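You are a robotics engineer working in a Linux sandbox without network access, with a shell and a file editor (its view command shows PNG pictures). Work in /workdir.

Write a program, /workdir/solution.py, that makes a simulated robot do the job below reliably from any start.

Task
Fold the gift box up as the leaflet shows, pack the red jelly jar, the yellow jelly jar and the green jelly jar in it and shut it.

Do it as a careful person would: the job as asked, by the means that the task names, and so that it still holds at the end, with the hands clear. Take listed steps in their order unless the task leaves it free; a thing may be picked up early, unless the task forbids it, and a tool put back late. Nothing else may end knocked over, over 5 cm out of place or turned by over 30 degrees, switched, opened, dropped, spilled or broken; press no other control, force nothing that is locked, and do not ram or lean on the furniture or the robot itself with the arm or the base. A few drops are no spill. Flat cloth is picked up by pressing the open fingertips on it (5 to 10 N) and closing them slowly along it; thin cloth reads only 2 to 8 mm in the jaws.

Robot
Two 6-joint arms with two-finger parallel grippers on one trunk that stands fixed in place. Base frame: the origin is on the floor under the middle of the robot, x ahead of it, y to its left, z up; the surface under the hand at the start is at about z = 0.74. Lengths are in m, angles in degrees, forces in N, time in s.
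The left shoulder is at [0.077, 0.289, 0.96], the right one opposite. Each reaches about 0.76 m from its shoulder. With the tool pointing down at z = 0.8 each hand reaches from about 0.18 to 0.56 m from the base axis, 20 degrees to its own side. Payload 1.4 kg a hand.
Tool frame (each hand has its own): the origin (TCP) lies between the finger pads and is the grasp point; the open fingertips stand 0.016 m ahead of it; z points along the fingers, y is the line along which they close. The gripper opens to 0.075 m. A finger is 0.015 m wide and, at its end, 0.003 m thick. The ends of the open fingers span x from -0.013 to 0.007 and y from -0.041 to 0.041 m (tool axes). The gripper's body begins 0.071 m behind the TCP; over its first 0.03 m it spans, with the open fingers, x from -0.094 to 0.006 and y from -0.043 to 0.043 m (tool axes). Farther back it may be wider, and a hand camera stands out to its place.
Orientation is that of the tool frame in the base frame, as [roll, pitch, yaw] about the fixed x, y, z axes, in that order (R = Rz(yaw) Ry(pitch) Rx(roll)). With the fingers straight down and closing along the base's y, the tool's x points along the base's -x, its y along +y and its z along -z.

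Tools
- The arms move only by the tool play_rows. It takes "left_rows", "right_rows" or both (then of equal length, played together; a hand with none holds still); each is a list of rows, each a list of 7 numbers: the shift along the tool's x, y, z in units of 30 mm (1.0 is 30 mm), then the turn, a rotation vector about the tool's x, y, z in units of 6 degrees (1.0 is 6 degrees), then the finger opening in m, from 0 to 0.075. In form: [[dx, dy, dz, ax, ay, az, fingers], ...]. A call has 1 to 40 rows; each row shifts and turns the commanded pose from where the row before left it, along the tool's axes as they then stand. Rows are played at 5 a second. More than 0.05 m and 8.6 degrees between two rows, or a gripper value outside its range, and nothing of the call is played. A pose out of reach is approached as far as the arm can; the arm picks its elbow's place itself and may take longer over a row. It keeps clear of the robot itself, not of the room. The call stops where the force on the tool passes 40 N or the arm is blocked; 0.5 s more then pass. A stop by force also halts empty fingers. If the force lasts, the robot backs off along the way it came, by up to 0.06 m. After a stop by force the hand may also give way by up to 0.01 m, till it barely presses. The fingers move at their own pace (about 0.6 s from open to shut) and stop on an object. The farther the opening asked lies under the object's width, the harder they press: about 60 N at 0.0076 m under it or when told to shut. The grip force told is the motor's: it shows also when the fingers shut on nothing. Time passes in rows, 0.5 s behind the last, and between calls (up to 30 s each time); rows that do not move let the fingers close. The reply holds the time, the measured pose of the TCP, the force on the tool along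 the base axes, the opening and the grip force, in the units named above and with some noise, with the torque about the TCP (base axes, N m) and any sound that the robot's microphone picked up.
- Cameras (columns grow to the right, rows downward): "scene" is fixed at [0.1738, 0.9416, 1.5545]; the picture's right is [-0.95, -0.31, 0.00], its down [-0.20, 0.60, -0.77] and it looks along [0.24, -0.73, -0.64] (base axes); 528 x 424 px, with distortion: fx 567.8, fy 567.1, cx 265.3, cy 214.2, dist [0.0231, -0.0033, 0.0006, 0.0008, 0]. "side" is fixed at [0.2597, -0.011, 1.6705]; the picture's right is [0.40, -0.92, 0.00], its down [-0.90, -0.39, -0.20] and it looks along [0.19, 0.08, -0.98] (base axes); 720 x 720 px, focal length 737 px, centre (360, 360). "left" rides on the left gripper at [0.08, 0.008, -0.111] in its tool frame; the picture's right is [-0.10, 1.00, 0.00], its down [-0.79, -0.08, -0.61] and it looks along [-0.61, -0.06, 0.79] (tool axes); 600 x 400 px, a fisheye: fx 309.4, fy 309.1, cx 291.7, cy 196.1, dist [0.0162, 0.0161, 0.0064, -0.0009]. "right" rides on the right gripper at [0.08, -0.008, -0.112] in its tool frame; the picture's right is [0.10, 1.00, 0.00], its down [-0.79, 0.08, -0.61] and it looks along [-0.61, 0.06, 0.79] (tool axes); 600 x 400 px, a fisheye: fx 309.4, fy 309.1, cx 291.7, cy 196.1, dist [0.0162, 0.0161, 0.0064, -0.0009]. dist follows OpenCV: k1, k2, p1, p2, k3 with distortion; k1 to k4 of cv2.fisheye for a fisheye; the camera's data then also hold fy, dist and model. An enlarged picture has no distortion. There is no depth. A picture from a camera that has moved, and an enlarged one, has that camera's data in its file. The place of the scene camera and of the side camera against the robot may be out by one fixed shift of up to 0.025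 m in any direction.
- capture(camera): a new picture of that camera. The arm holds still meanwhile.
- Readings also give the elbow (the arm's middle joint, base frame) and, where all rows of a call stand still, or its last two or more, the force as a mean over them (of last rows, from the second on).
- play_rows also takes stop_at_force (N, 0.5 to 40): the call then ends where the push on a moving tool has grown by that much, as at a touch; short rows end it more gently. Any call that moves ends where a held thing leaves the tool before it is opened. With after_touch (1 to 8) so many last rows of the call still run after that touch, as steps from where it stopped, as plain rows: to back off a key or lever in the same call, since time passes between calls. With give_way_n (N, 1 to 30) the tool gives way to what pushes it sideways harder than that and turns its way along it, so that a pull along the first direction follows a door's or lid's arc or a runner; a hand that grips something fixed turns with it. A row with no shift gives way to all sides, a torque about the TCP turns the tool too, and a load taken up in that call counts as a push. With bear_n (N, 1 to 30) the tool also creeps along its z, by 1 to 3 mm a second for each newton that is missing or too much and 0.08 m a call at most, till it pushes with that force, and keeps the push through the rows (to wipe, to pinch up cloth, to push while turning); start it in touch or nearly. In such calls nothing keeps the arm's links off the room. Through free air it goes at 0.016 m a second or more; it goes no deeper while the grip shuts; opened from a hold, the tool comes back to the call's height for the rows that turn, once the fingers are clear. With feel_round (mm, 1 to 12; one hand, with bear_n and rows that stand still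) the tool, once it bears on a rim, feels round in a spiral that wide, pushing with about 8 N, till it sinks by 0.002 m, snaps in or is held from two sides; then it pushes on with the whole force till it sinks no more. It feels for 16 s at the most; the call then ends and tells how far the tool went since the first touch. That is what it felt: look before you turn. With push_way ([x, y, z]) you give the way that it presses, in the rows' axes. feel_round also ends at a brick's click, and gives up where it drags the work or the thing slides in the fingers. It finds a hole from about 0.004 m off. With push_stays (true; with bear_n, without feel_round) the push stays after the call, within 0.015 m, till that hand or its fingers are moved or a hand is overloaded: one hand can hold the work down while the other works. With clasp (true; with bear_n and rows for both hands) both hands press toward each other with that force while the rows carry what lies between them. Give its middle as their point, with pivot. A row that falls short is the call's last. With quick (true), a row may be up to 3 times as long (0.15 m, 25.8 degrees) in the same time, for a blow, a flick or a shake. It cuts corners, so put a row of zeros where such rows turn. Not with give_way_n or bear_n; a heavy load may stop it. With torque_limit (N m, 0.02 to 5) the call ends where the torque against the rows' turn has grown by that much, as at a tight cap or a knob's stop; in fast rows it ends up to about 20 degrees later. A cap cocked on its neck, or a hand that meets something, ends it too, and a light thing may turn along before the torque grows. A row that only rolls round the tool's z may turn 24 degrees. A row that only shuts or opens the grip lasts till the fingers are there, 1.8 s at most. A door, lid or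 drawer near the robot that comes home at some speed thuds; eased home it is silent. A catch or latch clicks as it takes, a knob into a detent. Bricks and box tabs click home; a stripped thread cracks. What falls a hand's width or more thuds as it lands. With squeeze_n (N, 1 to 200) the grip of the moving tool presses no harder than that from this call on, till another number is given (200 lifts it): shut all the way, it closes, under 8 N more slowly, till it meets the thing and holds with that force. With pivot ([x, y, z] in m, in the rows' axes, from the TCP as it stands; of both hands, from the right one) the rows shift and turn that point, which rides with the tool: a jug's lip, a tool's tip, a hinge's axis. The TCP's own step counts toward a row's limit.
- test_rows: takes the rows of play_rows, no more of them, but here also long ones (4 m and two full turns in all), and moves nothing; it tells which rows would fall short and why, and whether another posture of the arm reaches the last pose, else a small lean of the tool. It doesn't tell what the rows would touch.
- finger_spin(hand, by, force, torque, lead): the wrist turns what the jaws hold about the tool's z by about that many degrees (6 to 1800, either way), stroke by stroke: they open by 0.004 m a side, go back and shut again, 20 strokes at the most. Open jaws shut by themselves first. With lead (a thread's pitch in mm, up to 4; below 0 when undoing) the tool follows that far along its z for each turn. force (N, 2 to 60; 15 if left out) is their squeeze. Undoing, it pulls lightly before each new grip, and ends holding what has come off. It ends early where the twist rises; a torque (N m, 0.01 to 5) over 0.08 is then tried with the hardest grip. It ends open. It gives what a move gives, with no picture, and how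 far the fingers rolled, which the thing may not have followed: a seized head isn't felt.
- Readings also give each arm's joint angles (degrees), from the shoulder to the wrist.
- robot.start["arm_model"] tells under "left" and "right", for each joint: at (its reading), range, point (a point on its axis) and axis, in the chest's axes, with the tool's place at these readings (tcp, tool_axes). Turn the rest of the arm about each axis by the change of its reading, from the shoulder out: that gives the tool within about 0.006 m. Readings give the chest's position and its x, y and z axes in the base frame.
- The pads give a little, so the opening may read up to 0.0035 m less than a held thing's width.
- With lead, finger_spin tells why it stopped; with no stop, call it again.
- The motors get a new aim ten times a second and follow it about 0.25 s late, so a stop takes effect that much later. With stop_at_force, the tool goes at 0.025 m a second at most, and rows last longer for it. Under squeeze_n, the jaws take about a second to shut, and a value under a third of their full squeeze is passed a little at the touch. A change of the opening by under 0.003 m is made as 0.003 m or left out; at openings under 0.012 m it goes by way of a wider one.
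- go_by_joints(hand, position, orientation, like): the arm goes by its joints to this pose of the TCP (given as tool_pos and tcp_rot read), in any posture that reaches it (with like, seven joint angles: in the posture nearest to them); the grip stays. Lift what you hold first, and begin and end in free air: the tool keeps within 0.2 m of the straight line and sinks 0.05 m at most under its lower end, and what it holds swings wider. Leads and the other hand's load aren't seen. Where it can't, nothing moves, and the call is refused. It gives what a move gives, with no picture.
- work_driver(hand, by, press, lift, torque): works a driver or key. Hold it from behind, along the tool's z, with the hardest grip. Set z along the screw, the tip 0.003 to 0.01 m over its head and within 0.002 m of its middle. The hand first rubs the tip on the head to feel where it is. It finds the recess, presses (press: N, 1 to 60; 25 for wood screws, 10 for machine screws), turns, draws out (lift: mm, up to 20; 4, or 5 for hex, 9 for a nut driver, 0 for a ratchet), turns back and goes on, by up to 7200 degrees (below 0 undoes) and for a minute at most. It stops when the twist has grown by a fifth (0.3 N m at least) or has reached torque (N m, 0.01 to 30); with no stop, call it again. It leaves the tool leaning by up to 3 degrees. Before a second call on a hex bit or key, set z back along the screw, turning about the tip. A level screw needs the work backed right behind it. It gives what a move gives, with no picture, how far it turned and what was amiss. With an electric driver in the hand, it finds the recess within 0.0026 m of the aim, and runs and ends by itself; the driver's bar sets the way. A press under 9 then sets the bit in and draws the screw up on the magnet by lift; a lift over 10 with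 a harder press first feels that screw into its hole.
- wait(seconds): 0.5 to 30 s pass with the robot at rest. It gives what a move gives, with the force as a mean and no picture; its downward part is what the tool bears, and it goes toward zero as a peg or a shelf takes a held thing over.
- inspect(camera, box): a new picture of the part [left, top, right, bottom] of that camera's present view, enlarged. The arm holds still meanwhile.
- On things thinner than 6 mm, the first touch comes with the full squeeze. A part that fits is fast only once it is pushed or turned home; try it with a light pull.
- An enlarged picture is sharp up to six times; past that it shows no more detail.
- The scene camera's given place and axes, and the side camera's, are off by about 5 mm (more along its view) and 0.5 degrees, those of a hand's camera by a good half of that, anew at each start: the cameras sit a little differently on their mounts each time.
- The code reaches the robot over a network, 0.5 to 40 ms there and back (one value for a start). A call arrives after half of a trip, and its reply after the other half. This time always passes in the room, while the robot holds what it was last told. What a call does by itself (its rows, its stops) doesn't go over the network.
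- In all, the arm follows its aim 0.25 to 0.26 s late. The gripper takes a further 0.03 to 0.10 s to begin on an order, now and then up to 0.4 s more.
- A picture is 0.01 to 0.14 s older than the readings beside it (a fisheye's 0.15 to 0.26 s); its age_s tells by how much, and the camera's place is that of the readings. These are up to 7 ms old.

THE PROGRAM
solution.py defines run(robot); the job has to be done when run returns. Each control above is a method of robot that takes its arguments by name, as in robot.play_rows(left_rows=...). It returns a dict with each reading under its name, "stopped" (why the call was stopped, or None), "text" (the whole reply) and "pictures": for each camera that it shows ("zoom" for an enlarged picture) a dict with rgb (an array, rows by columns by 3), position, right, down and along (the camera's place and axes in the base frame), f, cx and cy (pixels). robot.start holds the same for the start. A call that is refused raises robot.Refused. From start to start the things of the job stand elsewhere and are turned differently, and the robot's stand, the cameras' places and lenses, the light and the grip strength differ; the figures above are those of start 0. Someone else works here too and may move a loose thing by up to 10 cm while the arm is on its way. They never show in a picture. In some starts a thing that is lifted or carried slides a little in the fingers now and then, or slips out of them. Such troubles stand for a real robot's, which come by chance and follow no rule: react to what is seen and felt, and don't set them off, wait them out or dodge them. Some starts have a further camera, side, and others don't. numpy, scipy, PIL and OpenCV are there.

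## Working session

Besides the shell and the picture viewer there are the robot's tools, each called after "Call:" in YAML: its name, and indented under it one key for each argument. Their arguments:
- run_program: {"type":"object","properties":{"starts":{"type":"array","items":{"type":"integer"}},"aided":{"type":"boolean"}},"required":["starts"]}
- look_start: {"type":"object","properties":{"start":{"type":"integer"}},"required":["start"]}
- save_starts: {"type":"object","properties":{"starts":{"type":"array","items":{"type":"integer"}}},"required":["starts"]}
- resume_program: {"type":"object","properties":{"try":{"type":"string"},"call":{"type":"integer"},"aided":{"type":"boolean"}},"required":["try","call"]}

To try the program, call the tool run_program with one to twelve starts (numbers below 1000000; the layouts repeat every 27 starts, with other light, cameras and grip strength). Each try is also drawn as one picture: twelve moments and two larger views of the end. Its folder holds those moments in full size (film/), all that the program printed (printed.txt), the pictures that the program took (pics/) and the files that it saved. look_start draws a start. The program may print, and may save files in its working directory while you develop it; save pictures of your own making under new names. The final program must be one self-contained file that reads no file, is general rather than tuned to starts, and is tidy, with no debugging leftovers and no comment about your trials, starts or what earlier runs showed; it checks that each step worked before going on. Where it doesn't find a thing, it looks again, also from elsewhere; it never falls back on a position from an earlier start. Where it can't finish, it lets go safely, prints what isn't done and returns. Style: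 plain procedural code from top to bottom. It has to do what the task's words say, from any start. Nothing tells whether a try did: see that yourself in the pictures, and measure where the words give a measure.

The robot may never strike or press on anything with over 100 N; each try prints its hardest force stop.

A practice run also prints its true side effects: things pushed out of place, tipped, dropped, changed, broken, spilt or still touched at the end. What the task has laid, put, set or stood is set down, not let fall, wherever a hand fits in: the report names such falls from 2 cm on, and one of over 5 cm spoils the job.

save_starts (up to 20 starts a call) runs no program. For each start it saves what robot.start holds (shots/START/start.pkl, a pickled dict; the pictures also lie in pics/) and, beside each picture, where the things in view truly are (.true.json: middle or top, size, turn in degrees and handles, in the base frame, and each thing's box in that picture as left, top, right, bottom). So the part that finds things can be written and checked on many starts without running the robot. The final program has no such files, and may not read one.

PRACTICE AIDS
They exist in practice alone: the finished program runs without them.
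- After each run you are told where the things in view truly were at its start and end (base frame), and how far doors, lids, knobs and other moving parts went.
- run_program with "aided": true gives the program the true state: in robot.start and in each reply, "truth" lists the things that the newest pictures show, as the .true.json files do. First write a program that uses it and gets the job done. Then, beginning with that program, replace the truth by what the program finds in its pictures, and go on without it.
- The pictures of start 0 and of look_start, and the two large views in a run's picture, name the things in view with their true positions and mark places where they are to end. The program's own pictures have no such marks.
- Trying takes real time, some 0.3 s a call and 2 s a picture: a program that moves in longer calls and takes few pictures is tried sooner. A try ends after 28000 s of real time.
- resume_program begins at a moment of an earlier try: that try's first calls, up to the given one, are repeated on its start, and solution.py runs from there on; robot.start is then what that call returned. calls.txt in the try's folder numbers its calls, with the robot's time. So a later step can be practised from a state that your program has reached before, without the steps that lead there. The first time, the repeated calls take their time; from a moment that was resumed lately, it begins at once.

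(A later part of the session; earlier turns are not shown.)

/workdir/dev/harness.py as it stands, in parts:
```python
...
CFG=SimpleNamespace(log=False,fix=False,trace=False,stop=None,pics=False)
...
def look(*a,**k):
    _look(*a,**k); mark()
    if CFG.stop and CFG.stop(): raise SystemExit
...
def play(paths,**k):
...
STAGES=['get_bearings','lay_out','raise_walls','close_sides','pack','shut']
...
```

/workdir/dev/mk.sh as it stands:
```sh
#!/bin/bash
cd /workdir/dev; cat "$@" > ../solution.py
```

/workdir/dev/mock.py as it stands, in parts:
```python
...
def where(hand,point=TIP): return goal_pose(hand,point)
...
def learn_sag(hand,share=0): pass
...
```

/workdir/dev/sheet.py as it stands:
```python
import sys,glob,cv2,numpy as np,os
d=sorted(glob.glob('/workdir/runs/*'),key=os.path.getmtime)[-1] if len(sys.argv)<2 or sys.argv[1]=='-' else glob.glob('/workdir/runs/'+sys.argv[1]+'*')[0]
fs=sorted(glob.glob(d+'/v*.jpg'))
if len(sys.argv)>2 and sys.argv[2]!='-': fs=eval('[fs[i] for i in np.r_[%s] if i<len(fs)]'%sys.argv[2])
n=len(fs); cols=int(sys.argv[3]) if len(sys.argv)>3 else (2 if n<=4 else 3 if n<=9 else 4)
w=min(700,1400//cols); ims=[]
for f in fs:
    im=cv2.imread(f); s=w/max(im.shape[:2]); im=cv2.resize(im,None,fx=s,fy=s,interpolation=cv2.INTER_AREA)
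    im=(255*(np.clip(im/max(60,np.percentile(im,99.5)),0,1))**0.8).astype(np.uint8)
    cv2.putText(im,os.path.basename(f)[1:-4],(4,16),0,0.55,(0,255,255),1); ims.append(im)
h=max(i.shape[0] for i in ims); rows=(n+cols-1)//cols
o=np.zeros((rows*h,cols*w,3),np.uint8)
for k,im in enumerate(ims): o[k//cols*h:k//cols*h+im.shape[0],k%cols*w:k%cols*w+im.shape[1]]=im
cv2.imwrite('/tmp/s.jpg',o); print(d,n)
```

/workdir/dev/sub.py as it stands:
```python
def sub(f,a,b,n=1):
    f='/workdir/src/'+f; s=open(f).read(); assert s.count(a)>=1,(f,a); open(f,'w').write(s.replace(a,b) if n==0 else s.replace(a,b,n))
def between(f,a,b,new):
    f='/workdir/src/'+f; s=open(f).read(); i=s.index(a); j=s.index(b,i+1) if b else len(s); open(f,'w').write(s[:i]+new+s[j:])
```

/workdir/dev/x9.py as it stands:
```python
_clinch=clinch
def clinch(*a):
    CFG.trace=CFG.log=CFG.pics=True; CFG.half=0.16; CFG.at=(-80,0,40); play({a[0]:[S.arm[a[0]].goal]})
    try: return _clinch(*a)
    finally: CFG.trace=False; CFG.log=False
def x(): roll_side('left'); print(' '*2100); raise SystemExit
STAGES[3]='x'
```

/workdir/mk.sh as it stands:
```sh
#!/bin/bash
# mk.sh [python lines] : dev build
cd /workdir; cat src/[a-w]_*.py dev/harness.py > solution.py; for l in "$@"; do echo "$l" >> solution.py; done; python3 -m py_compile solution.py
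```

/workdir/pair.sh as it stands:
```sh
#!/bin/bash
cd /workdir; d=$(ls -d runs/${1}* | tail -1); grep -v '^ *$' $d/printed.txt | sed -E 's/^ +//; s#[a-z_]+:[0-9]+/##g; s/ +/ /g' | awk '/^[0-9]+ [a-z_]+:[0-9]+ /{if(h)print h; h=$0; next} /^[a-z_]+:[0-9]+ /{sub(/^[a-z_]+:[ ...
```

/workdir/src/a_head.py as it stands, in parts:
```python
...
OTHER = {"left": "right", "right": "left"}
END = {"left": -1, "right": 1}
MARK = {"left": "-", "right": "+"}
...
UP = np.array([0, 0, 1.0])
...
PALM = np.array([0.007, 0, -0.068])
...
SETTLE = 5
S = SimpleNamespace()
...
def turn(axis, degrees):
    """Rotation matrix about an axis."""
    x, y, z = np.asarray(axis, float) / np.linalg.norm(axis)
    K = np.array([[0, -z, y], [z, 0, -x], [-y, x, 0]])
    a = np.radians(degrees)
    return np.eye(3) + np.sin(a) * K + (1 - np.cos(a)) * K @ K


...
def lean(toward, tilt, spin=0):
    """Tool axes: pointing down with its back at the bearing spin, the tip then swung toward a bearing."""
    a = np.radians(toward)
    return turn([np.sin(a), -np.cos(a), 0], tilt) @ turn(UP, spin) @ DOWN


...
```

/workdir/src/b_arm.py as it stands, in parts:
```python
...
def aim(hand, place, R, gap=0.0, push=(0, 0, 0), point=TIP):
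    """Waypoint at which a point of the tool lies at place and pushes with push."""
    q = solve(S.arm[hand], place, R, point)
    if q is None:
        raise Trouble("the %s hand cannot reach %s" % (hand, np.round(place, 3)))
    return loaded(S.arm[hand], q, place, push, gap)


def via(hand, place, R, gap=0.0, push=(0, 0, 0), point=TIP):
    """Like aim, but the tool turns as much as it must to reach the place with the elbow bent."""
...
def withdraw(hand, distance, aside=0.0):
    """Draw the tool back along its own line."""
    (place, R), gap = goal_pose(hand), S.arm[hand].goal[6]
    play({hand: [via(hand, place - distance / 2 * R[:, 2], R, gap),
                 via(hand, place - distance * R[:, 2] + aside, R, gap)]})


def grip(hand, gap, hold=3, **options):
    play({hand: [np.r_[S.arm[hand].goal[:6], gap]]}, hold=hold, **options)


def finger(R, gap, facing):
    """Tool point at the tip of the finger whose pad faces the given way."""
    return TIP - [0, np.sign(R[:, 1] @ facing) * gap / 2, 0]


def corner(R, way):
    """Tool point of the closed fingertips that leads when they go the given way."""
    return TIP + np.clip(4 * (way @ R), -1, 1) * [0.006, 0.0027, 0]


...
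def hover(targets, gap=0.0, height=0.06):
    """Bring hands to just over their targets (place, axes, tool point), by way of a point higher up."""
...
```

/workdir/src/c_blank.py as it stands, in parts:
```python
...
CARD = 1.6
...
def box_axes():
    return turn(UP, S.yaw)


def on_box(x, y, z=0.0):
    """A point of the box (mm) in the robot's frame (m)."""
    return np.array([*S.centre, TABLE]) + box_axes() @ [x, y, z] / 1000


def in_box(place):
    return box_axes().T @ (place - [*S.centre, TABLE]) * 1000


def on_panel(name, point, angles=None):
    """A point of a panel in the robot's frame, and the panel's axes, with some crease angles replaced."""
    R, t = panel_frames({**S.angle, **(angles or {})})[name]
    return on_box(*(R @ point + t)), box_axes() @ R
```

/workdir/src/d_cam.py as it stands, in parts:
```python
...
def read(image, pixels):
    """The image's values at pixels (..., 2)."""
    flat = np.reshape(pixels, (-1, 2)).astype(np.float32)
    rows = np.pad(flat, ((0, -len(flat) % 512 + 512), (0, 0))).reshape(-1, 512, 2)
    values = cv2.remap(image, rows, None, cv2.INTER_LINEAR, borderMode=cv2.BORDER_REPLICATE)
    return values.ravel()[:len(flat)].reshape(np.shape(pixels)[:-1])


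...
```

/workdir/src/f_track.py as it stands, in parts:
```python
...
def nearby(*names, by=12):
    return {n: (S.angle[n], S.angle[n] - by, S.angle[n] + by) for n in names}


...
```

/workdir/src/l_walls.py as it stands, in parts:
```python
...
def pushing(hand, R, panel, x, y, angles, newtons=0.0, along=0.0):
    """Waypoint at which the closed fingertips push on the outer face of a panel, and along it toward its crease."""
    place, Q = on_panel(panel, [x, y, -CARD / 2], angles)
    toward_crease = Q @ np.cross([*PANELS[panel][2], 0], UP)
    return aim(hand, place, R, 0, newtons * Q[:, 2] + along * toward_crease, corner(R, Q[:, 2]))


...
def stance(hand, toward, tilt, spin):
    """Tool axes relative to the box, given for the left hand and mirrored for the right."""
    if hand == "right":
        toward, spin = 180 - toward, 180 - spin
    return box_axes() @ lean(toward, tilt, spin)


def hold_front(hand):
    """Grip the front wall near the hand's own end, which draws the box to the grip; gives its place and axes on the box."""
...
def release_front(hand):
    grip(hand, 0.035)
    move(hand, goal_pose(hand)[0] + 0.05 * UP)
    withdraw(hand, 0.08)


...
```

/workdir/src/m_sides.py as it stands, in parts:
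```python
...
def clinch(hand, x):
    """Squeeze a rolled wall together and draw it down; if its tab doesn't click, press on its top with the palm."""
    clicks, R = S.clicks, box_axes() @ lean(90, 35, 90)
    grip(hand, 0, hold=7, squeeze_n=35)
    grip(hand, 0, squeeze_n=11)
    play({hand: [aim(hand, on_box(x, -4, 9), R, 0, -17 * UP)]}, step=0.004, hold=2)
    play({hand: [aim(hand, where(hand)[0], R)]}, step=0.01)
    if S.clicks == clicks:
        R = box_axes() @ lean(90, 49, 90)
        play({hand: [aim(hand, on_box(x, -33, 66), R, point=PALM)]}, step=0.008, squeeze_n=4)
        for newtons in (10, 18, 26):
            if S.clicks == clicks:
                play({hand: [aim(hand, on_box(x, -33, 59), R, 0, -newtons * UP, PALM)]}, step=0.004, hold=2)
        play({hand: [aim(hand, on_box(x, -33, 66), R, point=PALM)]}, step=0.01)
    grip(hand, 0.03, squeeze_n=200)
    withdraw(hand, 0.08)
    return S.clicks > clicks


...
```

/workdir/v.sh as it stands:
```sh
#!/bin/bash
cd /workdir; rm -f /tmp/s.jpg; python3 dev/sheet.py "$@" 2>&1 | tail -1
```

View /tmp/s.jpg

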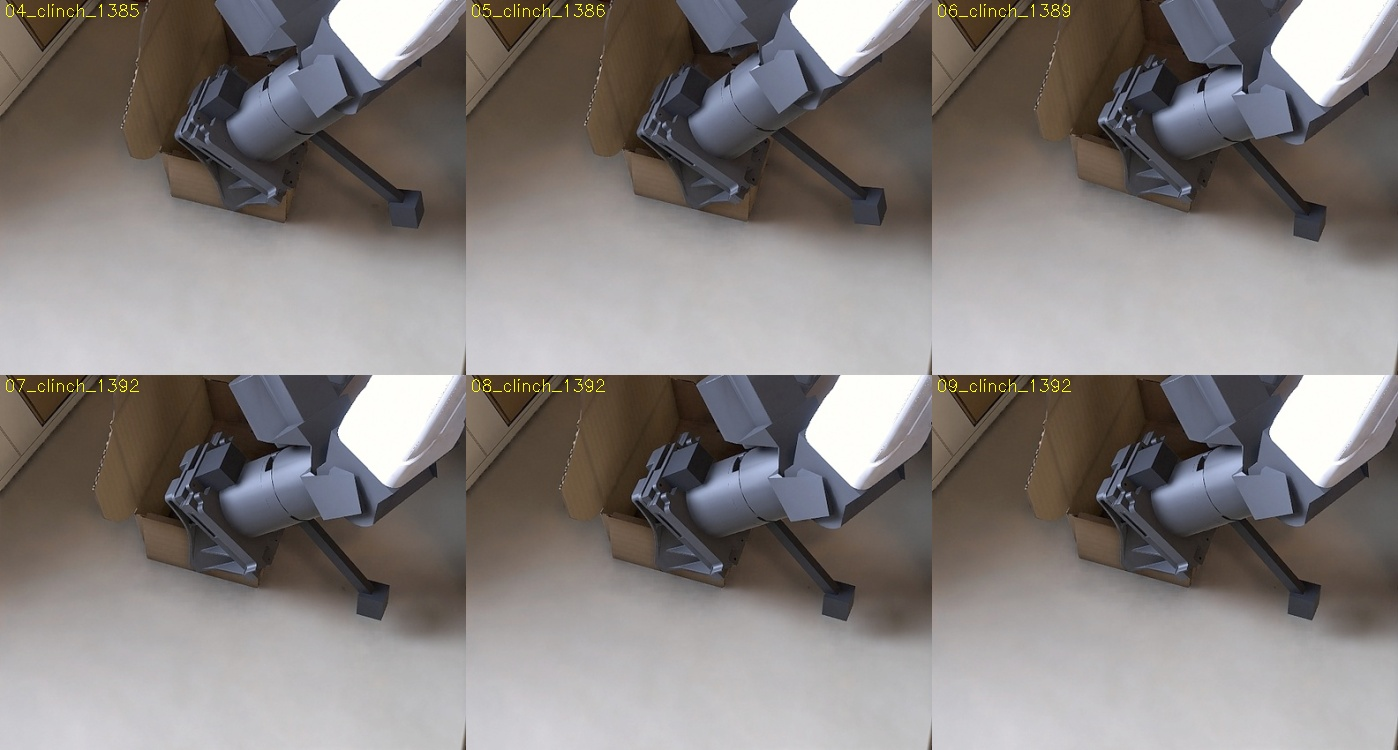

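```bash
cd /workdir && python3 - <<'E'
exec(open('/workdir/dev/sub.py').read())
sub('m_sides.py','''        play({hand: [aim(hand, on_box(x, -33, 66), R, point=PALM)]}, step=0.008, squeeze_n=4)
''','''        grip(hand, 0.013)
        play({hand: [aim(hand, on_box(x, -30, 69), R, 0.013, point=PALM)]}, step=0.008)
        grip(hand, 0, hold=5, squeeze_n=4)
''')
sub('m_sides.py','on_box(x, -33, 59)','on_box(x, -30, 59)')
sub('m_sides.py','on_box(x, -33, 66)','on_box(x, -30, 66)')
E
./mk.sh "$(cat dev/x9.py)"
```

```text
(no output)
```

Call:
resume_program:
  try: "114_start26"
  call: 424
  aided: true

```text
start 26: the program ran to its end; ended at 800 s after 48 calls; force stops 0; side effects: none; picture: runs/117_start26/film.png
truly, at the start (base frame, m): gift box middle [0.438, 0.107, 0.741], turned 45.0 degrees; red jelly jar middle [0.297, -0.134, 0.761], turned -21.0 degrees; gift box inside top [0.435, 0.11, 0.742], turned 45.0 degrees; yellow jelly jar middle [0.401, -0.128, 0.761], turned -118.0 degrees; green jelly jar middle [0.334, -0.242, 0.761], turned 156.0 degrees; gift box left back ear middle [0.305, 0.084, 0.741], turned to -0.0 degrees (shut 90.0, open 0.0); gift box left lid wing middle [0.252, 0.147, 0.741], turned to -0.0 degrees (shut 90.0, open 0.0); gift box back wall middle [0.382, 0.164, 0.741], turned to 0.0 degrees (shut 90.0, open 0.0); gift box left outer wall middle [0.353, 0.022, 0.741], turned to 0.0 degrees (shut 90.0, open 0.0); gift box lid middle [0.326, 0.22, 0.741], turned to -0.0 degrees (shut 90.0, open 0.0); gift box left wall top middle [0.331, 0.0, 0.741], turned to -0.0 degrees (shut 90.0, open 0.0); gift box left inner wall middle [0.309, -0.021, 0.741], turned to -0.0 degrees (shut 90.0, open 0.0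); gift box left front ear middle [0.415, -0.027, 0.741], turned to -0.0 degrees (shut 90.0, open 0.0); gift box tuck flap middle [0.273, 0.273, 0.741], turned to 0.0 degrees (shut 90.0, open 0.0); gift box front wall middle [0.494, 0.051, 0.741], turned to -0.0 degrees (shut 90.0, open 0.0); gift box right back ear middle [0.461, 0.241, 0.741], turned to -0.0 degrees (shut 90.0, open 0.0)
truly, at the end (base frame, m): gift box middle [0.421, 0.036, 0.741], turned -90.0 degrees; red jelly jar middle [0.588, -0.119, 0.761], turned -52.0 degrees; gift box inside top [0.425, 0.036, 0.742], turned -90.0 degrees; yellow jelly jar middle [0.514, -0.185, 0.761], turned -131.0 degrees; green jelly jar middle [0.576, -0.18, 0.761], turned 157.0 degrees; gift box left lid wing middle [0.474, 0.14, 0.85], turned to 1.3 degrees (shut 90.0, open 0.0); gift box left wall top middle [0.42, 0.124, 0.799], turned to 86.6 degrees (shut 90.0, open 0.0); gift box left front ear middle [0.392, 0.124, 0.768], turned to 89.4 degrees (shut 90.0, open 0.0); gift box left outer wall middle [0.42, 0.127, 0.77], turned to 89.5 degrees (shut 90.0, open 0.0); gift box right inner wall middle [0.421, -0.146, 0.742], turned to -0.0 degrees (shut 90.0, open 0.0); gift box left inner wall middle [0.42, 0.121, 0.771], turned to 92.6 degrees (shut 90.0, open 0.0); gift box left back ear middle [0.45, 0.124, 0.769], turned to 89.4 degrees (shut 90.0, open 0.0); gift box right wall top middle [0.421, -0.116, 0.741], turned to 0.0 degrees (shut 90.0, open 0.0); gift box right lid wing middle [0.475, -0.068, 0.85], turned to 0.2 degrees (shut 90.0, open 0.0); gift box tuck flap middle [0.469, 0.036, 0.924], turned to 16.5 degrees (shut 90.0, open 0.0); gift box right outer wall middle [0.421, -0.084, 0.741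], turned to 0.3 degrees (shut 90.0, open 0.0)
truly, parts that move: gift box left back ear turns from 90 (shut) to 0 (open) degrees: -0 at the start, -0 to 94.9 on the way, 89.4 at the end; gift box left lid wing turns from 90 (shut) to 0 (open) degrees: -0 at the start, -0 to 1.4 on the way, 1.3 at the end; gift box back wall turns from 90 (shut) to 0 (open) degrees: 0 at the start, 0 to 88 on the way, 88 at the end; gift box left outer wall turns from 90 (shut) to 0 (open) degrees: 0 at the start, 0 to 90 on the way, 89.5 at the end; gift box lid turns from 90 (shut) to 0 (open) degrees: -0 at the start, -0 to 0.8 on the way, 0.5 at the end; gift box left wall top turns from 90 (shut) to 0 (open) degrees: -0 at the start, -0 to 88 on the way, 86.6 at the end; gift box left inner wall turns from 90 (shut) to 0 (open) degrees: -0 at the start, -0 to 115.3 on the way, 92.6 at the end; gift box left front ear turns from 90 (shut) to 0 (open) degrees: -0 at the start, -0 to 92.8 on the way, 89.4 at the end
[1. 3. 1.] F[ 0. -0. -1.] o30.3
      clinch:1984/clinch:1396  | c [424.  37.] -90.1 TILT 1 l F[ 0. -0. -1.] o30.3
      463 withdraw:301 l [-90. -25.  67.] lag[-2. -2. -3.] F[ 2.  0. -2.] o30.3
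      clinch:1397/withdraw:301 lid=0 | c [424.  37.] -90.0 TILT 1 l F[ 2.  0. -2.] o30.3
#29 roll_side  | c [424.  37.] -90.1 |  | err [1.1 0.2] 0.1 frE-+4 bkE-+6 top-+4 inner--3 sh 0.97 
      @472 t800
```

```bash
cd /workdir && ./pair.sh 117
```

```text
resumed 114_start26_424 730.7_262.0_398.8_992.7_265.8_-398.1_995.2 730.8_261.9_398.7_992.5_265.8_-398.1_995.1
437 clinch:1983 l [-92. -3. 13.] lag[5. 4. 2.] F[-1. -1. 2.] o19.6 || fr=90 frE-=90 bkE-=90 outer-=90 top-=67 inner-=112 | c [423. 37.] -89.9
439 clinch:1383 l [-88. -2. 13.] lag[8. 5. 1.] F[ 1. -2. 2.] o5.6 || inner-=114 | c [423. 39.] -89.8
441 clinch:1384 l [-88. -2. 13.] lag[8. 5. 1.] F[-1. -3. 0.] o5.9 || | c [423. 39.] -89.8
443 clinch:1385 l [-88. -2. 7.] lag[15. 39. 19.] F[ 2. -2. 12.] o5.9 || | c [423. 39.] -89.6
445 clinch:1386 l [-87. -0. 9.] lag[1. 2. 2.] F[-0. 0. 0.] o5.9 || | c [425. 38.] -89.9
447 clinch:1389 l [-85. 2. 10.] lag[3. 5. 3.] F[-0. -0. -1.] o13.3 || top-=65 inner-=110 | c [425. 38.] -90.0 TILT 1
449 clinch:1390 l [-88. 37. 19.] lag[-0. -1. -0.] F[-0. -0. 0.] o13.3 || | c [425. 38.] -90.0
451 clinch:1391 l [-89. 37. 20.] lag[-1. -0. -0.] F[ 0. -2. 1.] o5.9 || inner-=115 | c [425. 38.] -90.0
453 clinch:1394 l [-87. 42. 15.] lag[ 9. 21. 20.] F[-5. -1. 20.] o6.3 || top-=69 inner-=111 | c [427. 37.] -90.2
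455 clinch:1394 l [-87. 40. 13.] lag[16. 33. 30.] F[-1. -0. 20.] o6.3 || top-=81 inner-=100 | c [427. 37.] -90.1
457 clinch:1394 l [-87. 39. 11.] lag[22. 47. 38.] F[-0. -2. 24.] o6.3 || bk=83 top-=88 inner-=93 | c [427. 37.] -90.3
! 459 clinch:1395 ['heard: click']
459 clinch:1395 l [-88. 39. 18.] lag[0. 2. 1.] F[0. 0. 0.] o6.3 || bk=88 lid=3 | c [426. 39.] -90.0 TILT 1
461 clinch:1396 l [-87. 41. 18.] lag[1. 3. 1.] F[ 0. -0. -1.] o30.3 || | c [424. 37.] -90.1 TILT 1
463 withdraw:301 l [-90. -25. 67.] lag[-2. -2. -3.] F[ 2. 0. -2.] o30.3 || lid=0 | c [424. 37.] -90.0 TILT 1
#29 roll_side | c [424. 37.] -90.1 | | err [1.1 0.2] 0.1 frE-+4 bkE-+6 top-+4 inner--3 sh 0.97 
@472 t800
```

```bash
cd /workdir && python3 - <<'E'
exec(open('/workdir/dev/sub.py').read())
between('m_sides.py','def roll_side(','def side_done','''def astride(hand, inward):
    """Tool axes with the fingers either side of this hand's side wall, their tips swung inward by some degrees."""
    return box_axes() @ turn([0, END[hand], 0], inward) @ lean(90, 35 - 0.3 * inward, 90)


def raise_flat_side(hand, spot, axes):
    """While the other hand tips the box a little, get under the flat side wall and stand it up."""
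    e, holder, R, outer = END[hand], OTHER[hand], astride(hand, 50), "outer" + MARK[hand]

    def tipped(degrees):
        pivot, Q = np.array([-e * 90.8, 0, 0]), turn([0, -e, 0], degrees)
        return aim(holder, on_box(*(pivot + Q @ (spot - pivot))) + 0.0006 * degrees * UP, box_axes() @ Q @ axes,
                   push=-2 * UP * (degrees == 0))

    def at(angle):
        return pushing(hand, R, outer, e * np.interp(angle, [10, 70], [198, 188]), -4, {outer: angle}, 1)

    point = corner(R, -UP)
    play({holder: [tipped(3.5)]}, step=0.01)
    hover({hand: (on_box(e * 226, -4, 2), R, point)})
    play({hand: [aim(hand, on_box(e * x, -4, 4), R, point=point) for x in (226, 198)]}, step=0.01)
    play({hand: [at(8)], holder: [tipped(0)]}, step=0.01)
    play({hand: [at(a) for a in (20, 32, 44, 56, 68, 80, 90)]}, step=0.02)


def raise_curled_side(hand, curl):
    """Stand up a side wall that has sprung open with the lower finger, the upper one reaching over its curl."""
    e, R, outer = END[hand], astride(hand, 50), "outer" + MARK[hand]
    gap, out = np.interp(curl, [55, 100], [0.015, 0.05]), e * box_axes()[:, 0]

    def at(angle, off=0.0):
        place, Q = on_panel(outer, [e * 130, -4, -CARD / 2], {outer: angle})
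        return via(hand, place + off * (out + UP / 2), R, gap, Q[:, 2] * (off == 0), finger(R, gap + 0.003, -out))

    start = S.angle[outer]
    play({hand: [at(start, 0.09), at(start, 0.025)]}, hold=SETTLE, squeeze_n=200)
    learn_sag(hand)
    play({hand: [at(a) for a in np.linspace(start, 90, 5)]}, step=0.01)


def roll_side(hand):
    """Raise the outer wall at this hand's end, roll the inner wall over the ears and press its tab home."""
    e, (outer, top, inner) = END[hand], (name + MARK[hand] for name in ("outer", "top", "inner"))

    def at(angle):
        R, first = astride(hand, np.interp(angle, [0, 95], [50, 0])), min(0.8 * angle, 88)
        place, Q = on_panel(inner, [e * np.interp(angle, [70, 170], [188, 200]), -4, -CARD / 2],
                            {outer: 90, top: first, inner: angle - first})
        gap = np.interp(angle, [10, 75], [0, 1]) * (np.interp(angle, [100, 130], [102, 97]) - e * in_box(place)[0]) / 1000
        return aim(hand, place, R, gap, 2 * Q[:, 2], finger(R, gap + 0.003, e * box_axes()[:, 0]))

    held, curl, clicks = hold_front(OTHER[hand]), S.angle[top] + S.angle[inner], S.clicks
    if curl < 55:
        raise_flat_side(hand, *held)
    else:
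        raise_curled_side(hand, curl)
    play({hand: [at(a) for a in range(10, 171, 10) if curl < 55 or a > min(curl, 120) - 20]}, step=0.005, squeeze_n=200)
    clinch(hand, clicks)
    play({hand: [via(hand, on_box(e * 170, -40, 150), stance(hand, 0, 38, 0), 0.03)]})
    release_front(OTHER[hand])
    span = (90, 90, 90) if S.clicks > clicks else (90, 0, 100)
    look(shift=0.015, folds={outer: (90, 0, 95), top: span, inner: span, **nearby("front", "back")})


def clinch(hand, clicks):
    """Squeeze a rolled wall together and draw it down; if its tab doesn't click, press on its top with the palm."""
    R, x = astride(hand, 0), END[hand] * 88
    grip(hand, 0, hold=7, squeeze_n=35)
    grip(hand, 0, squeeze_n=11)
    for newtons, z in ((17, 9), (22, 6)):
        if S.clicks == clicks:
            play({hand: [aim(hand, on_box(x, -4, z), R, 0, -newtons * UP)]}, step=0.004, hold=2)
    play({hand: [aim(hand, where(hand)[0], R)]}, step=0.01)
    if S.clicks == clicks:
        R = box_axes() @ lean(90, 49, 90)
        grip(hand, 0.013)
        play({hand: [aim(hand, on_box(x, -33, 69), R, 0.013, point=PALM)]}, step=0.008)
        grip(hand, 0, hold=5, squeeze_n=4)
        play({hand: [aim(hand, on_box(x, -33, 59), R, 0, -26 * UP, PALM)]}, step=0.004, hold=3)
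        play({hand: [aim(hand, on_box(x, -33, 66), R, point=PALM)]}, step=0.01)
    grip(hand, 0.03, squeeze_n=200)
    withdraw(hand, 0.08)


''')
E
cat > dev/x9.py <<'E'
def x():
    CFG.trace=CFG.log=CFG.pics=True; CFG.half=0.16; CFG.at=(-80,0,40)
    global watch
    _w=watch
    def watch(*a):
        CFG.trace=CFG.log=False; return _w(*a)
    roll_side('left'); print(' '*2100); raise SystemExit
STAGES[3]='x'
E
./mk.sh "$(cat dev/x9.py)"
```

```text
(no output)
```

Call:
resume_program:
  try: "116_start26"
  call: 468
  aided: true

```text
start 26: the program ran to its end; ended at 867 s after 55 calls; force stops 0; side effects: none; picture: runs/118_start26/film.png
truly, at the start (base frame, m): gift box middle [0.438, 0.107, 0.741], turned 45.0 degrees; red jelly jar middle [0.297, -0.134, 0.761], turned -21.0 degrees; gift box inside top [0.435, 0.11, 0.742], turned 45.0 degrees; yellow jelly jar middle [0.401, -0.128, 0.761], turned -118.0 degrees; green jelly jar middle [0.334, -0.242, 0.761], turned 156.0 degrees; gift box left back ear middle [0.305, 0.084, 0.741], turned to -0.0 degrees (shut 90.0, open 0.0); gift box left lid wing middle [0.252, 0.147, 0.741], turned to -0.0 degrees (shut 90.0, open 0.0); gift box back wall middle [0.382, 0.164, 0.741], turned to 0.0 degrees (shut 90.0, open 0.0); gift box left outer wall middle [0.353, 0.022, 0.741], turned to 0.0 degrees (shut 90.0, open 0.0); gift box lid middle [0.326, 0.22, 0.741], turned to -0.0 degrees (shut 90.0, open 0.0); gift box left wall top middle [0.331, 0.0, 0.741], turned to -0.0 degrees (shut 90.0, open 0.0); gift box left inner wall middle [0.309, -0.021, 0.741], turned to -0.0 degrees (shut 90.0, open 0.0); gift box left front ear middle [0.415, -0.027, 0.741], turned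 to -0.0 degrees (shut 90.0, open 0.0); gift box tuck flap middle [0.273, 0.273, 0.741], turned to 0.0 degrees (shut 90.0, open 0.0); gift box front wall middle [0.494, 0.051, 0.741], turned to -0.0 degrees (shut 90.0, open 0.0); gift box right back ear middle [0.461, 0.241, 0.741], turned to -0.0 degrees (shut 90.0, open 0.0)
truly, at the end (base frame, m): gift box middle [0.423, 0.042, 0.741], turned -89.0 degrees; red jelly jar middle [0.588, -0.119, 0.761], turned -52.0 degrees; gift box inside top [0.427, 0.042, 0.742], turned -89.0 degrees; yellow jelly jar middle [0.514, -0.185, 0.761], turned -131.0 degrees; green jelly jar middle [0.576, -0.18, 0.761], turned 157.0 degrees; gift box left lid wing middle [0.475, 0.146, 0.85], turned to 1.2 degrees (shut 90.0, open 0.0); gift box left wall top middle [0.422, 0.13, 0.799], turned to 89.4 degrees (shut 90.0, open 0.0); gift box left front ear middle [0.393, 0.13, 0.768], turned to 89.5 degrees (shut 90.0, open 0.0); gift box left outer wall middle [0.422, 0.133, 0.77], turned to 89.5 degrees (shut 90.0, open 0.0); gift box left inner wall middle [0.422, 0.127, 0.771], turned to 89.8 degrees (shut 90.0, open 0.0); gift box right inner wall middle [0.426, -0.14, 0.741], turned to -0.0 degrees (shut 90.0, open 0.0); gift box left back ear middle [0.451, 0.131, 0.769], turned to 89.4 degrees (shut 90.0, open 0.0); gift box right wall top middle [0.426, -0.11, 0.741], turned to 0.0 degrees (shut 90.0, open 0.0); gift box tuck flap middle [0.472, 0.042, 0.924], turned to 16.5 degrees (shut 90.0, open 0.0); gift box right lid wing middle [0.479, -0.062, 0.85], turned to 0.2 degrees (shut 90.0, open 0.0); cross bar middle [0.358, 0.739, 0.748], turned 0.0 degrees
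truly, parts that move: gift box left back ear turns from 90 (shut) to 0 (open) degrees: -0 at the start, -0 to 115.6 on the way, 89.4 at the end; gift box left lid wing turns from 90 (shut) to 0 (open) degrees: -0 at the start, -0 to 1.4 on the way, 1.2 at the end; gift box back wall turns from 90 (shut) to 0 (open) degrees: 0 at the start, 0 to 88.3 on the way, 88.3 at the end; gift box left outer wall turns from 90 (shut) to 0 (open) degrees: 0 at the start, 0 to 91.5 on the way, 89.5 at the end; gift box lid turns from 90 (shut) to 0 (open) degrees: -0 at the start, -0 to 0.8 on the way, -0 at the end; gift box left wall top turns from 90 (shut) to 0 (open) degrees: -0 at the start, -8.9 to 91 on the way, 89.4 at the end; gift box left inner wall turns from 90 (shut) to 0 (open) degrees: -0 at the start, -0 to 125.2 on the way, 89.8 at the end; gift box left front ear turns from 90 (shut) to 0 (open) degrees: -0 at the start, -0 to 121.6 on the way, 89.5 at the end
55. -48.  93.] lag[-3.  6.  5.] F[-0.  1. -2.] o34.4
      roll_side:1398/release_front:1258  | c [427.  43.] -89.2 r F[-0.  1. -2.] o34.4
      516 withdraw:301 r [108. -48. 156.] lag[1. 6. 5.] F[-0.  0. -0.] o34.4
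      release_front:1259/withdraw:301  | c [427.  43.] -89.2 r F[-0.  0. -0.] o34.4
#30 roll_side  | c [427.  43.] -89.3 |  | err [1.  0.3] 0.1 frE-+4 bkE-+6 sh 0.97 
      @523 t867
```

```bash
cd /workdir && ./pair.sh 118
```

```text
resumed 116_start26_468 796.3_262.2_397.8_993.5_266.7_-396.7_993.5 796.3_262.1_397.8_993.2_266.7_-396.8_993.5
469 hold_front:1245 r [ 56. -51. 242.] lag[-2. 3. 2.] F[-2. -1. -1.] o40.0 || top-=41 | c [423. 38.] -90.0
471 hover:329 r [ 59. -54. 117.] lag[ 1. 0. -1.] F[ 0. -0. 0.] o40.0 || | c [423. 38.] -90.0
473 hover:330 r [ 59. -54. 73.] lag[ 1. -0. -1.] F[-1. 0. 0.] o40.0 || | c [423. 38.] -90.0
475 hold_front:1247 r [ 58. -54. 39.] lag[ 0. 0. -0.] F[ 1. -0. 0.] o40.0 || top-=44 | c [423. 38.] -90.0
477 hold_front:1248 r [ 57. -53. 39.] lag[-1. 0. -0.] F[-1. 0. 0.] o1.5 || fr=90 top-=36 | c [421. 38.] -89.5
479 raise_curled_side:1374 l [-127. -3. 60.] lag[-0. 1. -1.] F[-0. 0. -0.] o50.0 || | c [421. 38.] -89.5
481 raise_curled_side:1376 l [-75. -3. 60.] lag[-2. 1. -1.] F[ 2. 1. -1.] o50.0 || bkE-=90 outer-=90 | c [421. 38.] -89.5
483 roll_side:1395 l [-64. 33. 48.] lag[33. 40. 36.] F[-16. 4. 35.] o30.0 || fr=87 bk=84 frE-=122 bkE-=116 top-=-9 inner-=122 | c [448. 27.] -94.6
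! 485 clinch:1406 ['stopped in row 6 (left hand): the held thing left the tool; the commanded pose is now the measured one']
486 clinch:1406 l [-93. -2. 15.] lag[4. 5. 3.] F[ 2. -3. 1.] o5.6 || frE-=90 bkE-=90 top-=55 inner-=125 | c [426. 43.] -89.2 TILT 1
488 clinch:1407 l [-93. -2. 15.] lag[4. 5. 3.] F[-0. -1. 1.] o5.9 || | c [426. 43.] -89.2 TILT 1
490 clinch:1410 l [-90. -5. 8.] lag[13. 36. 20.] F[ 2. -0. 14.] o5.9 || top-=57 | c [425. 42.] -88.5
492 clinch:1410 l [-90. -8. 3.] lag[17. 44. 23.] F[ 0. -0. 20.] o5.9 || inner-=122 | c [425. 42.] -88.6
494 clinch:1411 l [-91. -6. 5.] lag[-1. 3. 2.] F[ 1. -0. -1.] o5.9 || | c [425. 42.] -88.6
496 clinch:1414 l [-91. -6. 6.] lag[-1. 2. 3.] F[-1. -0. -0.] o12.9 || top-=54 | c [425. 42.] -88.8
498 clinch:1415 l [-88. 32. 19.] lag[-0. -2. -0.] F[-0. -1. -0.] o12.9 || top-=46 inner-=125 | c [427. 42.] -88.9
500 clinch:1416 l [-90. 33. 19.] lag[-2. -2. -0.] F[-0. -0. 0.] o5.9 || top-=54 | c [427. 41.] -89.5
! 502 clinch:1417 ['heard: click']
502 clinch:1417 l [-91. 31. 8.] lag[18. 41. 34.] F[-2. -1. 26.] o6.3 || bk=87 top-=91 inner-=89 | c [427. 41.] -89.5
504 clinch:1418 l [-89. 36. 19.] lag[-1. 1. 3.] F[-1. 1. -0.] o6.3 || fr=90 lid=4 | c [429. 41.] -89.7 TILT 3
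506 clinch:1419 l [-89. 37. 21.] lag[-1. 3. 4.] F[ 1. -0. -1.] o30.3 || | c [428. 41.] -89.5 TILT 2
508 withdraw:301 l [-91. -29. 68.] lag[-3. -3. -1.] F[ 2. -1. -1.] o30.3 || | c [428. 41.] -89.3 TILT 2
510 roll_side:1397 l [-172. -40. 155.] lag[-2. 0. 5.] F[-0. 0. -0.] o30.3 || lid=0 | c [425. 43.] -89.2 TILT 2
512 release_front:1257 r [ 55. -47. 39.] lag[-3. 6. 0.] F[-0. -1. 0.] o34.4 || | c [427. 43.] -89.2
514 release_front:1258 r [ 55. -48. 93.] lag[-3. 6. 5.] F[-0. 1. -2.] o34.4 || | c [427. 43.] -89.2
516 withdraw:301 r [108. -48. 156.] lag[1. 6. 5.] F[-0. 0. -0.] o34.4 || | c [427. 43.] -89.2
#30 roll_side | c [427. 43.] -89.3 | | err [1. 0.3] 0.1 frE-+4 bkE-+6 sh 0.97 
@523 t867
```

```bash
cd /workdir && cat > dev/x10.py <<'E'
_p2=play
def play(paths,**k):
    if k.get('step')==0.005 and k.get('squeeze_n')==200:
        CFG.trace=CFG.log=CFG.pics=True; CFG.half=0.12; CFG.at=(-80,0,40)
        for h,p in paths.items():
            for w in p: _p2({h:[w]},**k)
        print(' '*2100); raise SystemExit
    _p2(paths,**k)
def x(): roll_side('left')
STAGES[3]='x'
E
./mk.sh "$(cat dev/x10.py)"
```

```text
(no output)
```

Call:
resume_program:
  try: "116_start26"
  call: 468
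  aided: true

```text
start 26: the program ran to its end; ended at 842 s after 44 calls; force stops 1, the hardest at 40 N; side effects: none; picture: runs/119_start26/film.png
truly, at the start (base frame, m): gift box middle [0.438, 0.107, 0.741], turned 45.0 degrees; red jelly jar middle [0.297, -0.134, 0.761], turned -21.0 degrees; gift box inside top [0.435, 0.11, 0.742], turned 45.0 degrees; yellow jelly jar middle [0.401, -0.128, 0.761], turned -118.0 degrees; green jelly jar middle [0.334, -0.242, 0.761], turned 156.0 degrees; gift box left back ear middle [0.305, 0.084, 0.741], turned to -0.0 degrees (shut 90.0, open 0.0); gift box left lid wing middle [0.252, 0.147, 0.741], turned to -0.0 degrees (shut 90.0, open 0.0); gift box back wall middle [0.382, 0.164, 0.741], turned to 0.0 degrees (shut 90.0, open 0.0); gift box left outer wall middle [0.353, 0.022, 0.741], turned to 0.0 degrees (shut 90.0, open 0.0); gift box lid middle [0.326, 0.22, 0.741], turned to -0.0 degrees (shut 90.0, open 0.0); gift box left wall top middle [0.331, 0.0, 0.741], turned to -0.0 degrees (shut 90.0, open 0.0); gift box left inner wall middle [0.309, -0.021, 0.741], turned to -0.0 degrees (shut 90.0, open 0.0); gift box left front ear middle [0.415, -0.027, 0.741], turned to -0.0 degrees (shut 90.0, open 0.0); gift box tuck flap middle [0.273, 0.273, 0.741], turned to 0.0 degrees (shut 90.0, open 0.0); gift box front wall middle [0.494, 0.051, 0.741], turned to -0.0 degrees (shut 90.0, open 0.0); gift box right back ear middle [0.461, 0.241, 0.741], turned to -0.0 degrees (shut 90.0, open 0.0)
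truly, at the end (base frame, m): gift box middle [0.459, 0.025, 0.741], turned -95.0 degrees; red jelly jar middle [0.588, -0.119, 0.761], turned -52.0 degrees; gift box inside top [0.463, 0.025, 0.742], turned -95.0 degrees; yellow jelly jar middle [0.514, -0.185, 0.761], turned -131.0 degrees; green jelly jar middle [0.576, -0.18, 0.761], turned 157.0 degrees; gift box left wall top middle [0.47, 0.152, 0.789], turned to 20.4 degrees (shut 90.0, open 0.0); gift box left inner wall middle [0.468, 0.13, 0.809], turned to 70.0 degrees (shut 90.0, open 0.0); gift box right inner wall middle [0.444, -0.156, 0.741], turned to -0.0 degrees (shut 90.0, open 0.0); gift box left front ear middle [0.435, 0.116, 0.77], turned to 90.0 degrees (shut 90.0, open 0.0); gift box left outer wall middle [0.468, 0.133, 0.764], turned to 52.0 degrees (shut 90.0, open 0.0); gift box left lid wing middle [0.533, 0.123, 0.849], turned to 1.3 degrees (shut 90.0, open 0.0); gift box right wall top middle [0.447, -0.126, 0.741], turned to 0.0 degrees (shut 90.0, open 0.0); gift box right lid wing middle [0.516, -0.084, 0.849], turned to 0.2 degrees (shut 90.0, open 0.0); cross bar middle [0.358, 0.739, 0.748], turned 0.0 degrees; gift box left back ear middle [0.499, 0.111, 0.771], turned to 88.6 degrees (shut 90.0, open 0.0); gift box right front ear middle [0.421, -0.059, 0.77], turned to 93.0 degrees (shut 90.0, open 0.0)
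truly, parts that move: gift box left back ear turns from 90 (shut) to 0 (open) degrees: -0 at the start, -0 to 126.8 on the way, 88.6 at the end; gift box left lid wing turns from 90 (shut) to 0 (open) degrees: -0 at the start, -0 to 1.3 on the way, 1.3 at the end; gift box back wall turns from 90 (shut) to 0 (open) degrees: 0 at the start, 0 to 85.9 on the way, 82.4 at the end; gift box left outer wall turns from 90 (shut) to 0 (open) degrees: 0 at the start, 0 to 91.5 on the way, 52 at the end; gift box lid turns from 90 (shut) to 0 (open) degrees: -0 at the start, -0 to 0.2 on the way, 0.1 at the end; gift box left wall top turns from 90 (shut) to 0 (open) degrees: -0 at the start, -3.8 to 39.6 on the way, 20.4 at the end; gift box left inner wall turns from 90 (shut) to 0 (open) degrees: -0 at the start, -0 to 118.6 on the way, 70 at the end; gift box left front ear turns from 90 (shut) to 0 (open) degrees: -0 at the start, -0 to 126.8 on the way, 90 at the end
 1. -1. -0.] o35.5
      509 park:351 l [-362. -152.  247.] lag[ 1.  0. 12.] F[ 1. -1. -1.] o0.0 r [ 430. -175.  235.] lag[ -7. -19.  -0.] F[ 2. -1.  0.] o0.0
      come_clear:1724/park:351  | c [462.  27.] -95.1 l F[ 1. -1. -1.] o0.0 r F[ 2. -1.  0.] o0.0
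fr=84 bk=82 lid=0 tuck=16 frE+=93 bkE+=90 wing+=0 outer+=0 top+=0 inner+=-0 frE-=90 bkE-=89 wing-=1 outer-=52 top-=20 inner-=70
cpu 1 real 43
```

```bash
cd /workdir && ./pair.sh 119; ./v.sh 119 0:6 3
```

```text
resumed 116_start26_468 796.3_262.2_397.8_993.5_266.7_-396.7_993.5 796.3_262.1_397.8_993.2_266.7_-396.8_993.5
476 roll_side:1395 l [-80. -5. 61.] lag[0. 4. 5.] F[ 1. -1. 0.] o52.9 || fr=90 bk=78 lid=3 bkE-=86 outer-=74 inner-=72 | c [421. 38.] -89.7
478 roll_side:1395 l [-75. -3. 56.] lag[6. 5. 6.] F[-2. -2. 4.] o53.3 || bk=81 lid=1 bkE-=102 outer-=82 top-=28 inner-=83 | c [422. 37.] -89.8
480 roll_side:1395 l [-70. -0. 51.] lag[12. 9. 8.] F[-1. -2. 5.] o53.3 || bk=84 bkE-=120 outer-=89 top-=24 inner-=87 | c [425. 38.] -89.9
482 roll_side:1395 l [-65. 3. 48.] lag[17. 12. 11.] F[-4. -1. 12.] o49.6 || bk=86 frE-=117 bkE-=127 outer-=91 top-=22 inner-=90 | c [427. 38.] -89.6
484 roll_side:1395 l [-65. 7. 47.] lag[19. 15. 18.] F[-12. 2. 25.] o46.2 || frE-=127 bkE-=122 top-=7 inner-=105 | c [430. 37.] -90.0
486 roll_side:1395 l [-64. 16. 45.] lag[22. 24. 21.] F[-10. 1. 25.] o42.2 || fr=88 frE-=124 bkE-=120 top-=1 inner-=112 | c [436. 34.] -91.5
488 roll_side:1395 l [-65. 21. 45.] lag[25. 29. 26.] F[-12. 2. 28.] o37.7 || frE-=121 bkE-=117 inner-=114 | c [440. 31.] -92.6
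490 roll_side:1395 l [-65. 25. 45.] lag[28. 33. 30.] F[-15. 3. 34.] o34.4 || frE-=118 bkE-=115 top-=-4 inner-=119 | c [443. 30.] -93.3
! 492 roll_side:1395 ['stopped in row 1 (left hand): the force on the tool passed its limit at 40 N (the readings are from after the stop); the commanded pose is now the measured one']
NOT DONE: a move was cut short (stopped in row 1 (left hand): the force on the tool passed its limit at 40 N (the readings are from after the stop); the commanded pose is now the measured on
493 let_go:1713 l [-73. 24. 41.] lag[-8. -2. -2.] F[ 0. -0. 0.] o19.6 || frE-=92 bkE-=91 top-=40 inner-=110 | c [447. 30.] -93.2
495 let_go:1714 l [-72. 23. 40.] lag[-6. -4. -3.] F[ 0. -1. 1.] o34.8 || bkE-=89 outer-=86 top-=36 inner-=101 | c [446. 30.] -93.0
497 withdraw:301 l [-73. -14. 77.] lag[-4. -7. -3.] F[ 1. -0. 0.] o34.8 || outer-=66 top-=23 inner-=75 | c [444. 31.] -92.4
499 let_go:1716 l [-69. -8. 241.] lag[-0. -1. 1.] F[-0. 0. -0.] o34.8 || bk=83 | c [445. 31.] -92.4
501 let_go:1713 r [ 65. -19. 39.] lag[ 5. 17. 1.] F[-1. -0. -0.] o1.5 || fr=84 | c [462. 27.] -95.0
503 let_go:1714 r [ 65. -18. 40.] lag[ 5. 18. 1.] F[ 1. 0. -0.] o35.5 || | c [463. 26.] -95.1
505 withdraw:301 r [ 97. -27. 80.] lag[ 7. 13. 2.] F[ 1. 0. -0.] o35.5 || | c [463. 26.] -95.0
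507 let_go:1716 r [ 92. -39. 245.] lag[1. 1. 5.] F[ 1. -1. -0.] o35.5 || outer-=52 top-=20 inner-=70 | c [463. 27.] -95.0
509 park:351 l [-362. -152. 247.] lag[ 1. 0. 12.] F[ 1. -1. -1.] o0.0 r [ 430. -175. 235.] lag[ -7. -19. -0.] F[ 2. -1. 0.] o0.0 || | c [462. 27.] -95.1
fr=84 bk=82 lid=0 tuck=16 frE+=93 bkE+=90 wing+=0 outer+=0 top+=0 inner+=-0 frE-=90 bkE-=89 wing-=1 outer-=52 top-=20 inner-=70
cpu 1 real 43
/workdir/runs/119_start26 6
```

View /tmp/s.jpg

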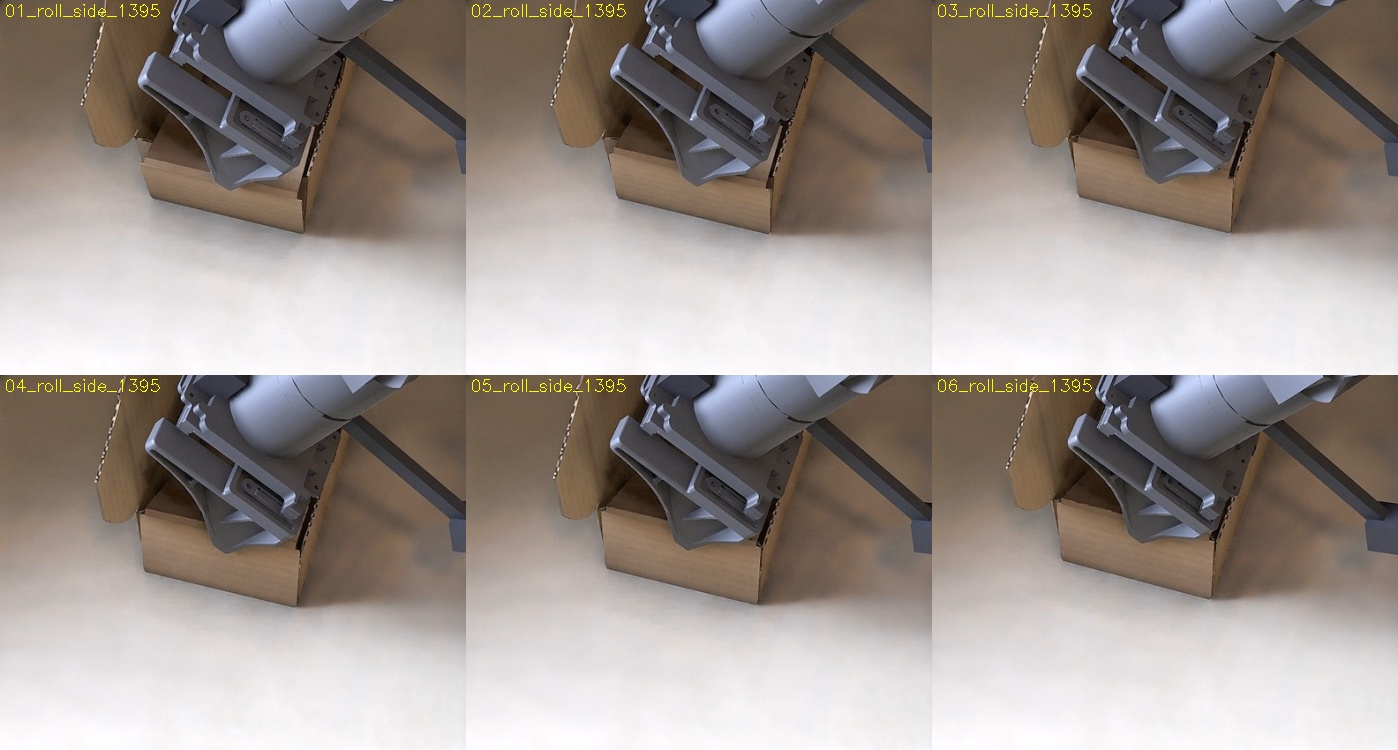

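```bash
cd /workdir && python3 - <<'E'
exec(open('/workdir/dev/sub.py').read())
sub('m_sides.py','''    if curl < 55:
        raise_flat_side(hand, *held)
    else:
        raise_curled_side(hand, curl)
    play({hand: [at(a) for a in range(10, 171, 10) if curl < 55 or a > min(curl, 120) - 20]}, step=0.005, squeeze_n=200)
''','''    if curl < 55:
        raise_flat_side(hand, *held)
    else:
        raise_curled_side(hand, curl)
    play({hand: [at(a) for a in range(10 if curl < 55 else 130, 171, 10)]}, step=0.005, squeeze_n=200)
''')
E
./mk.sh "$(cat dev/x9.py)"
```

```text
(no output)
```

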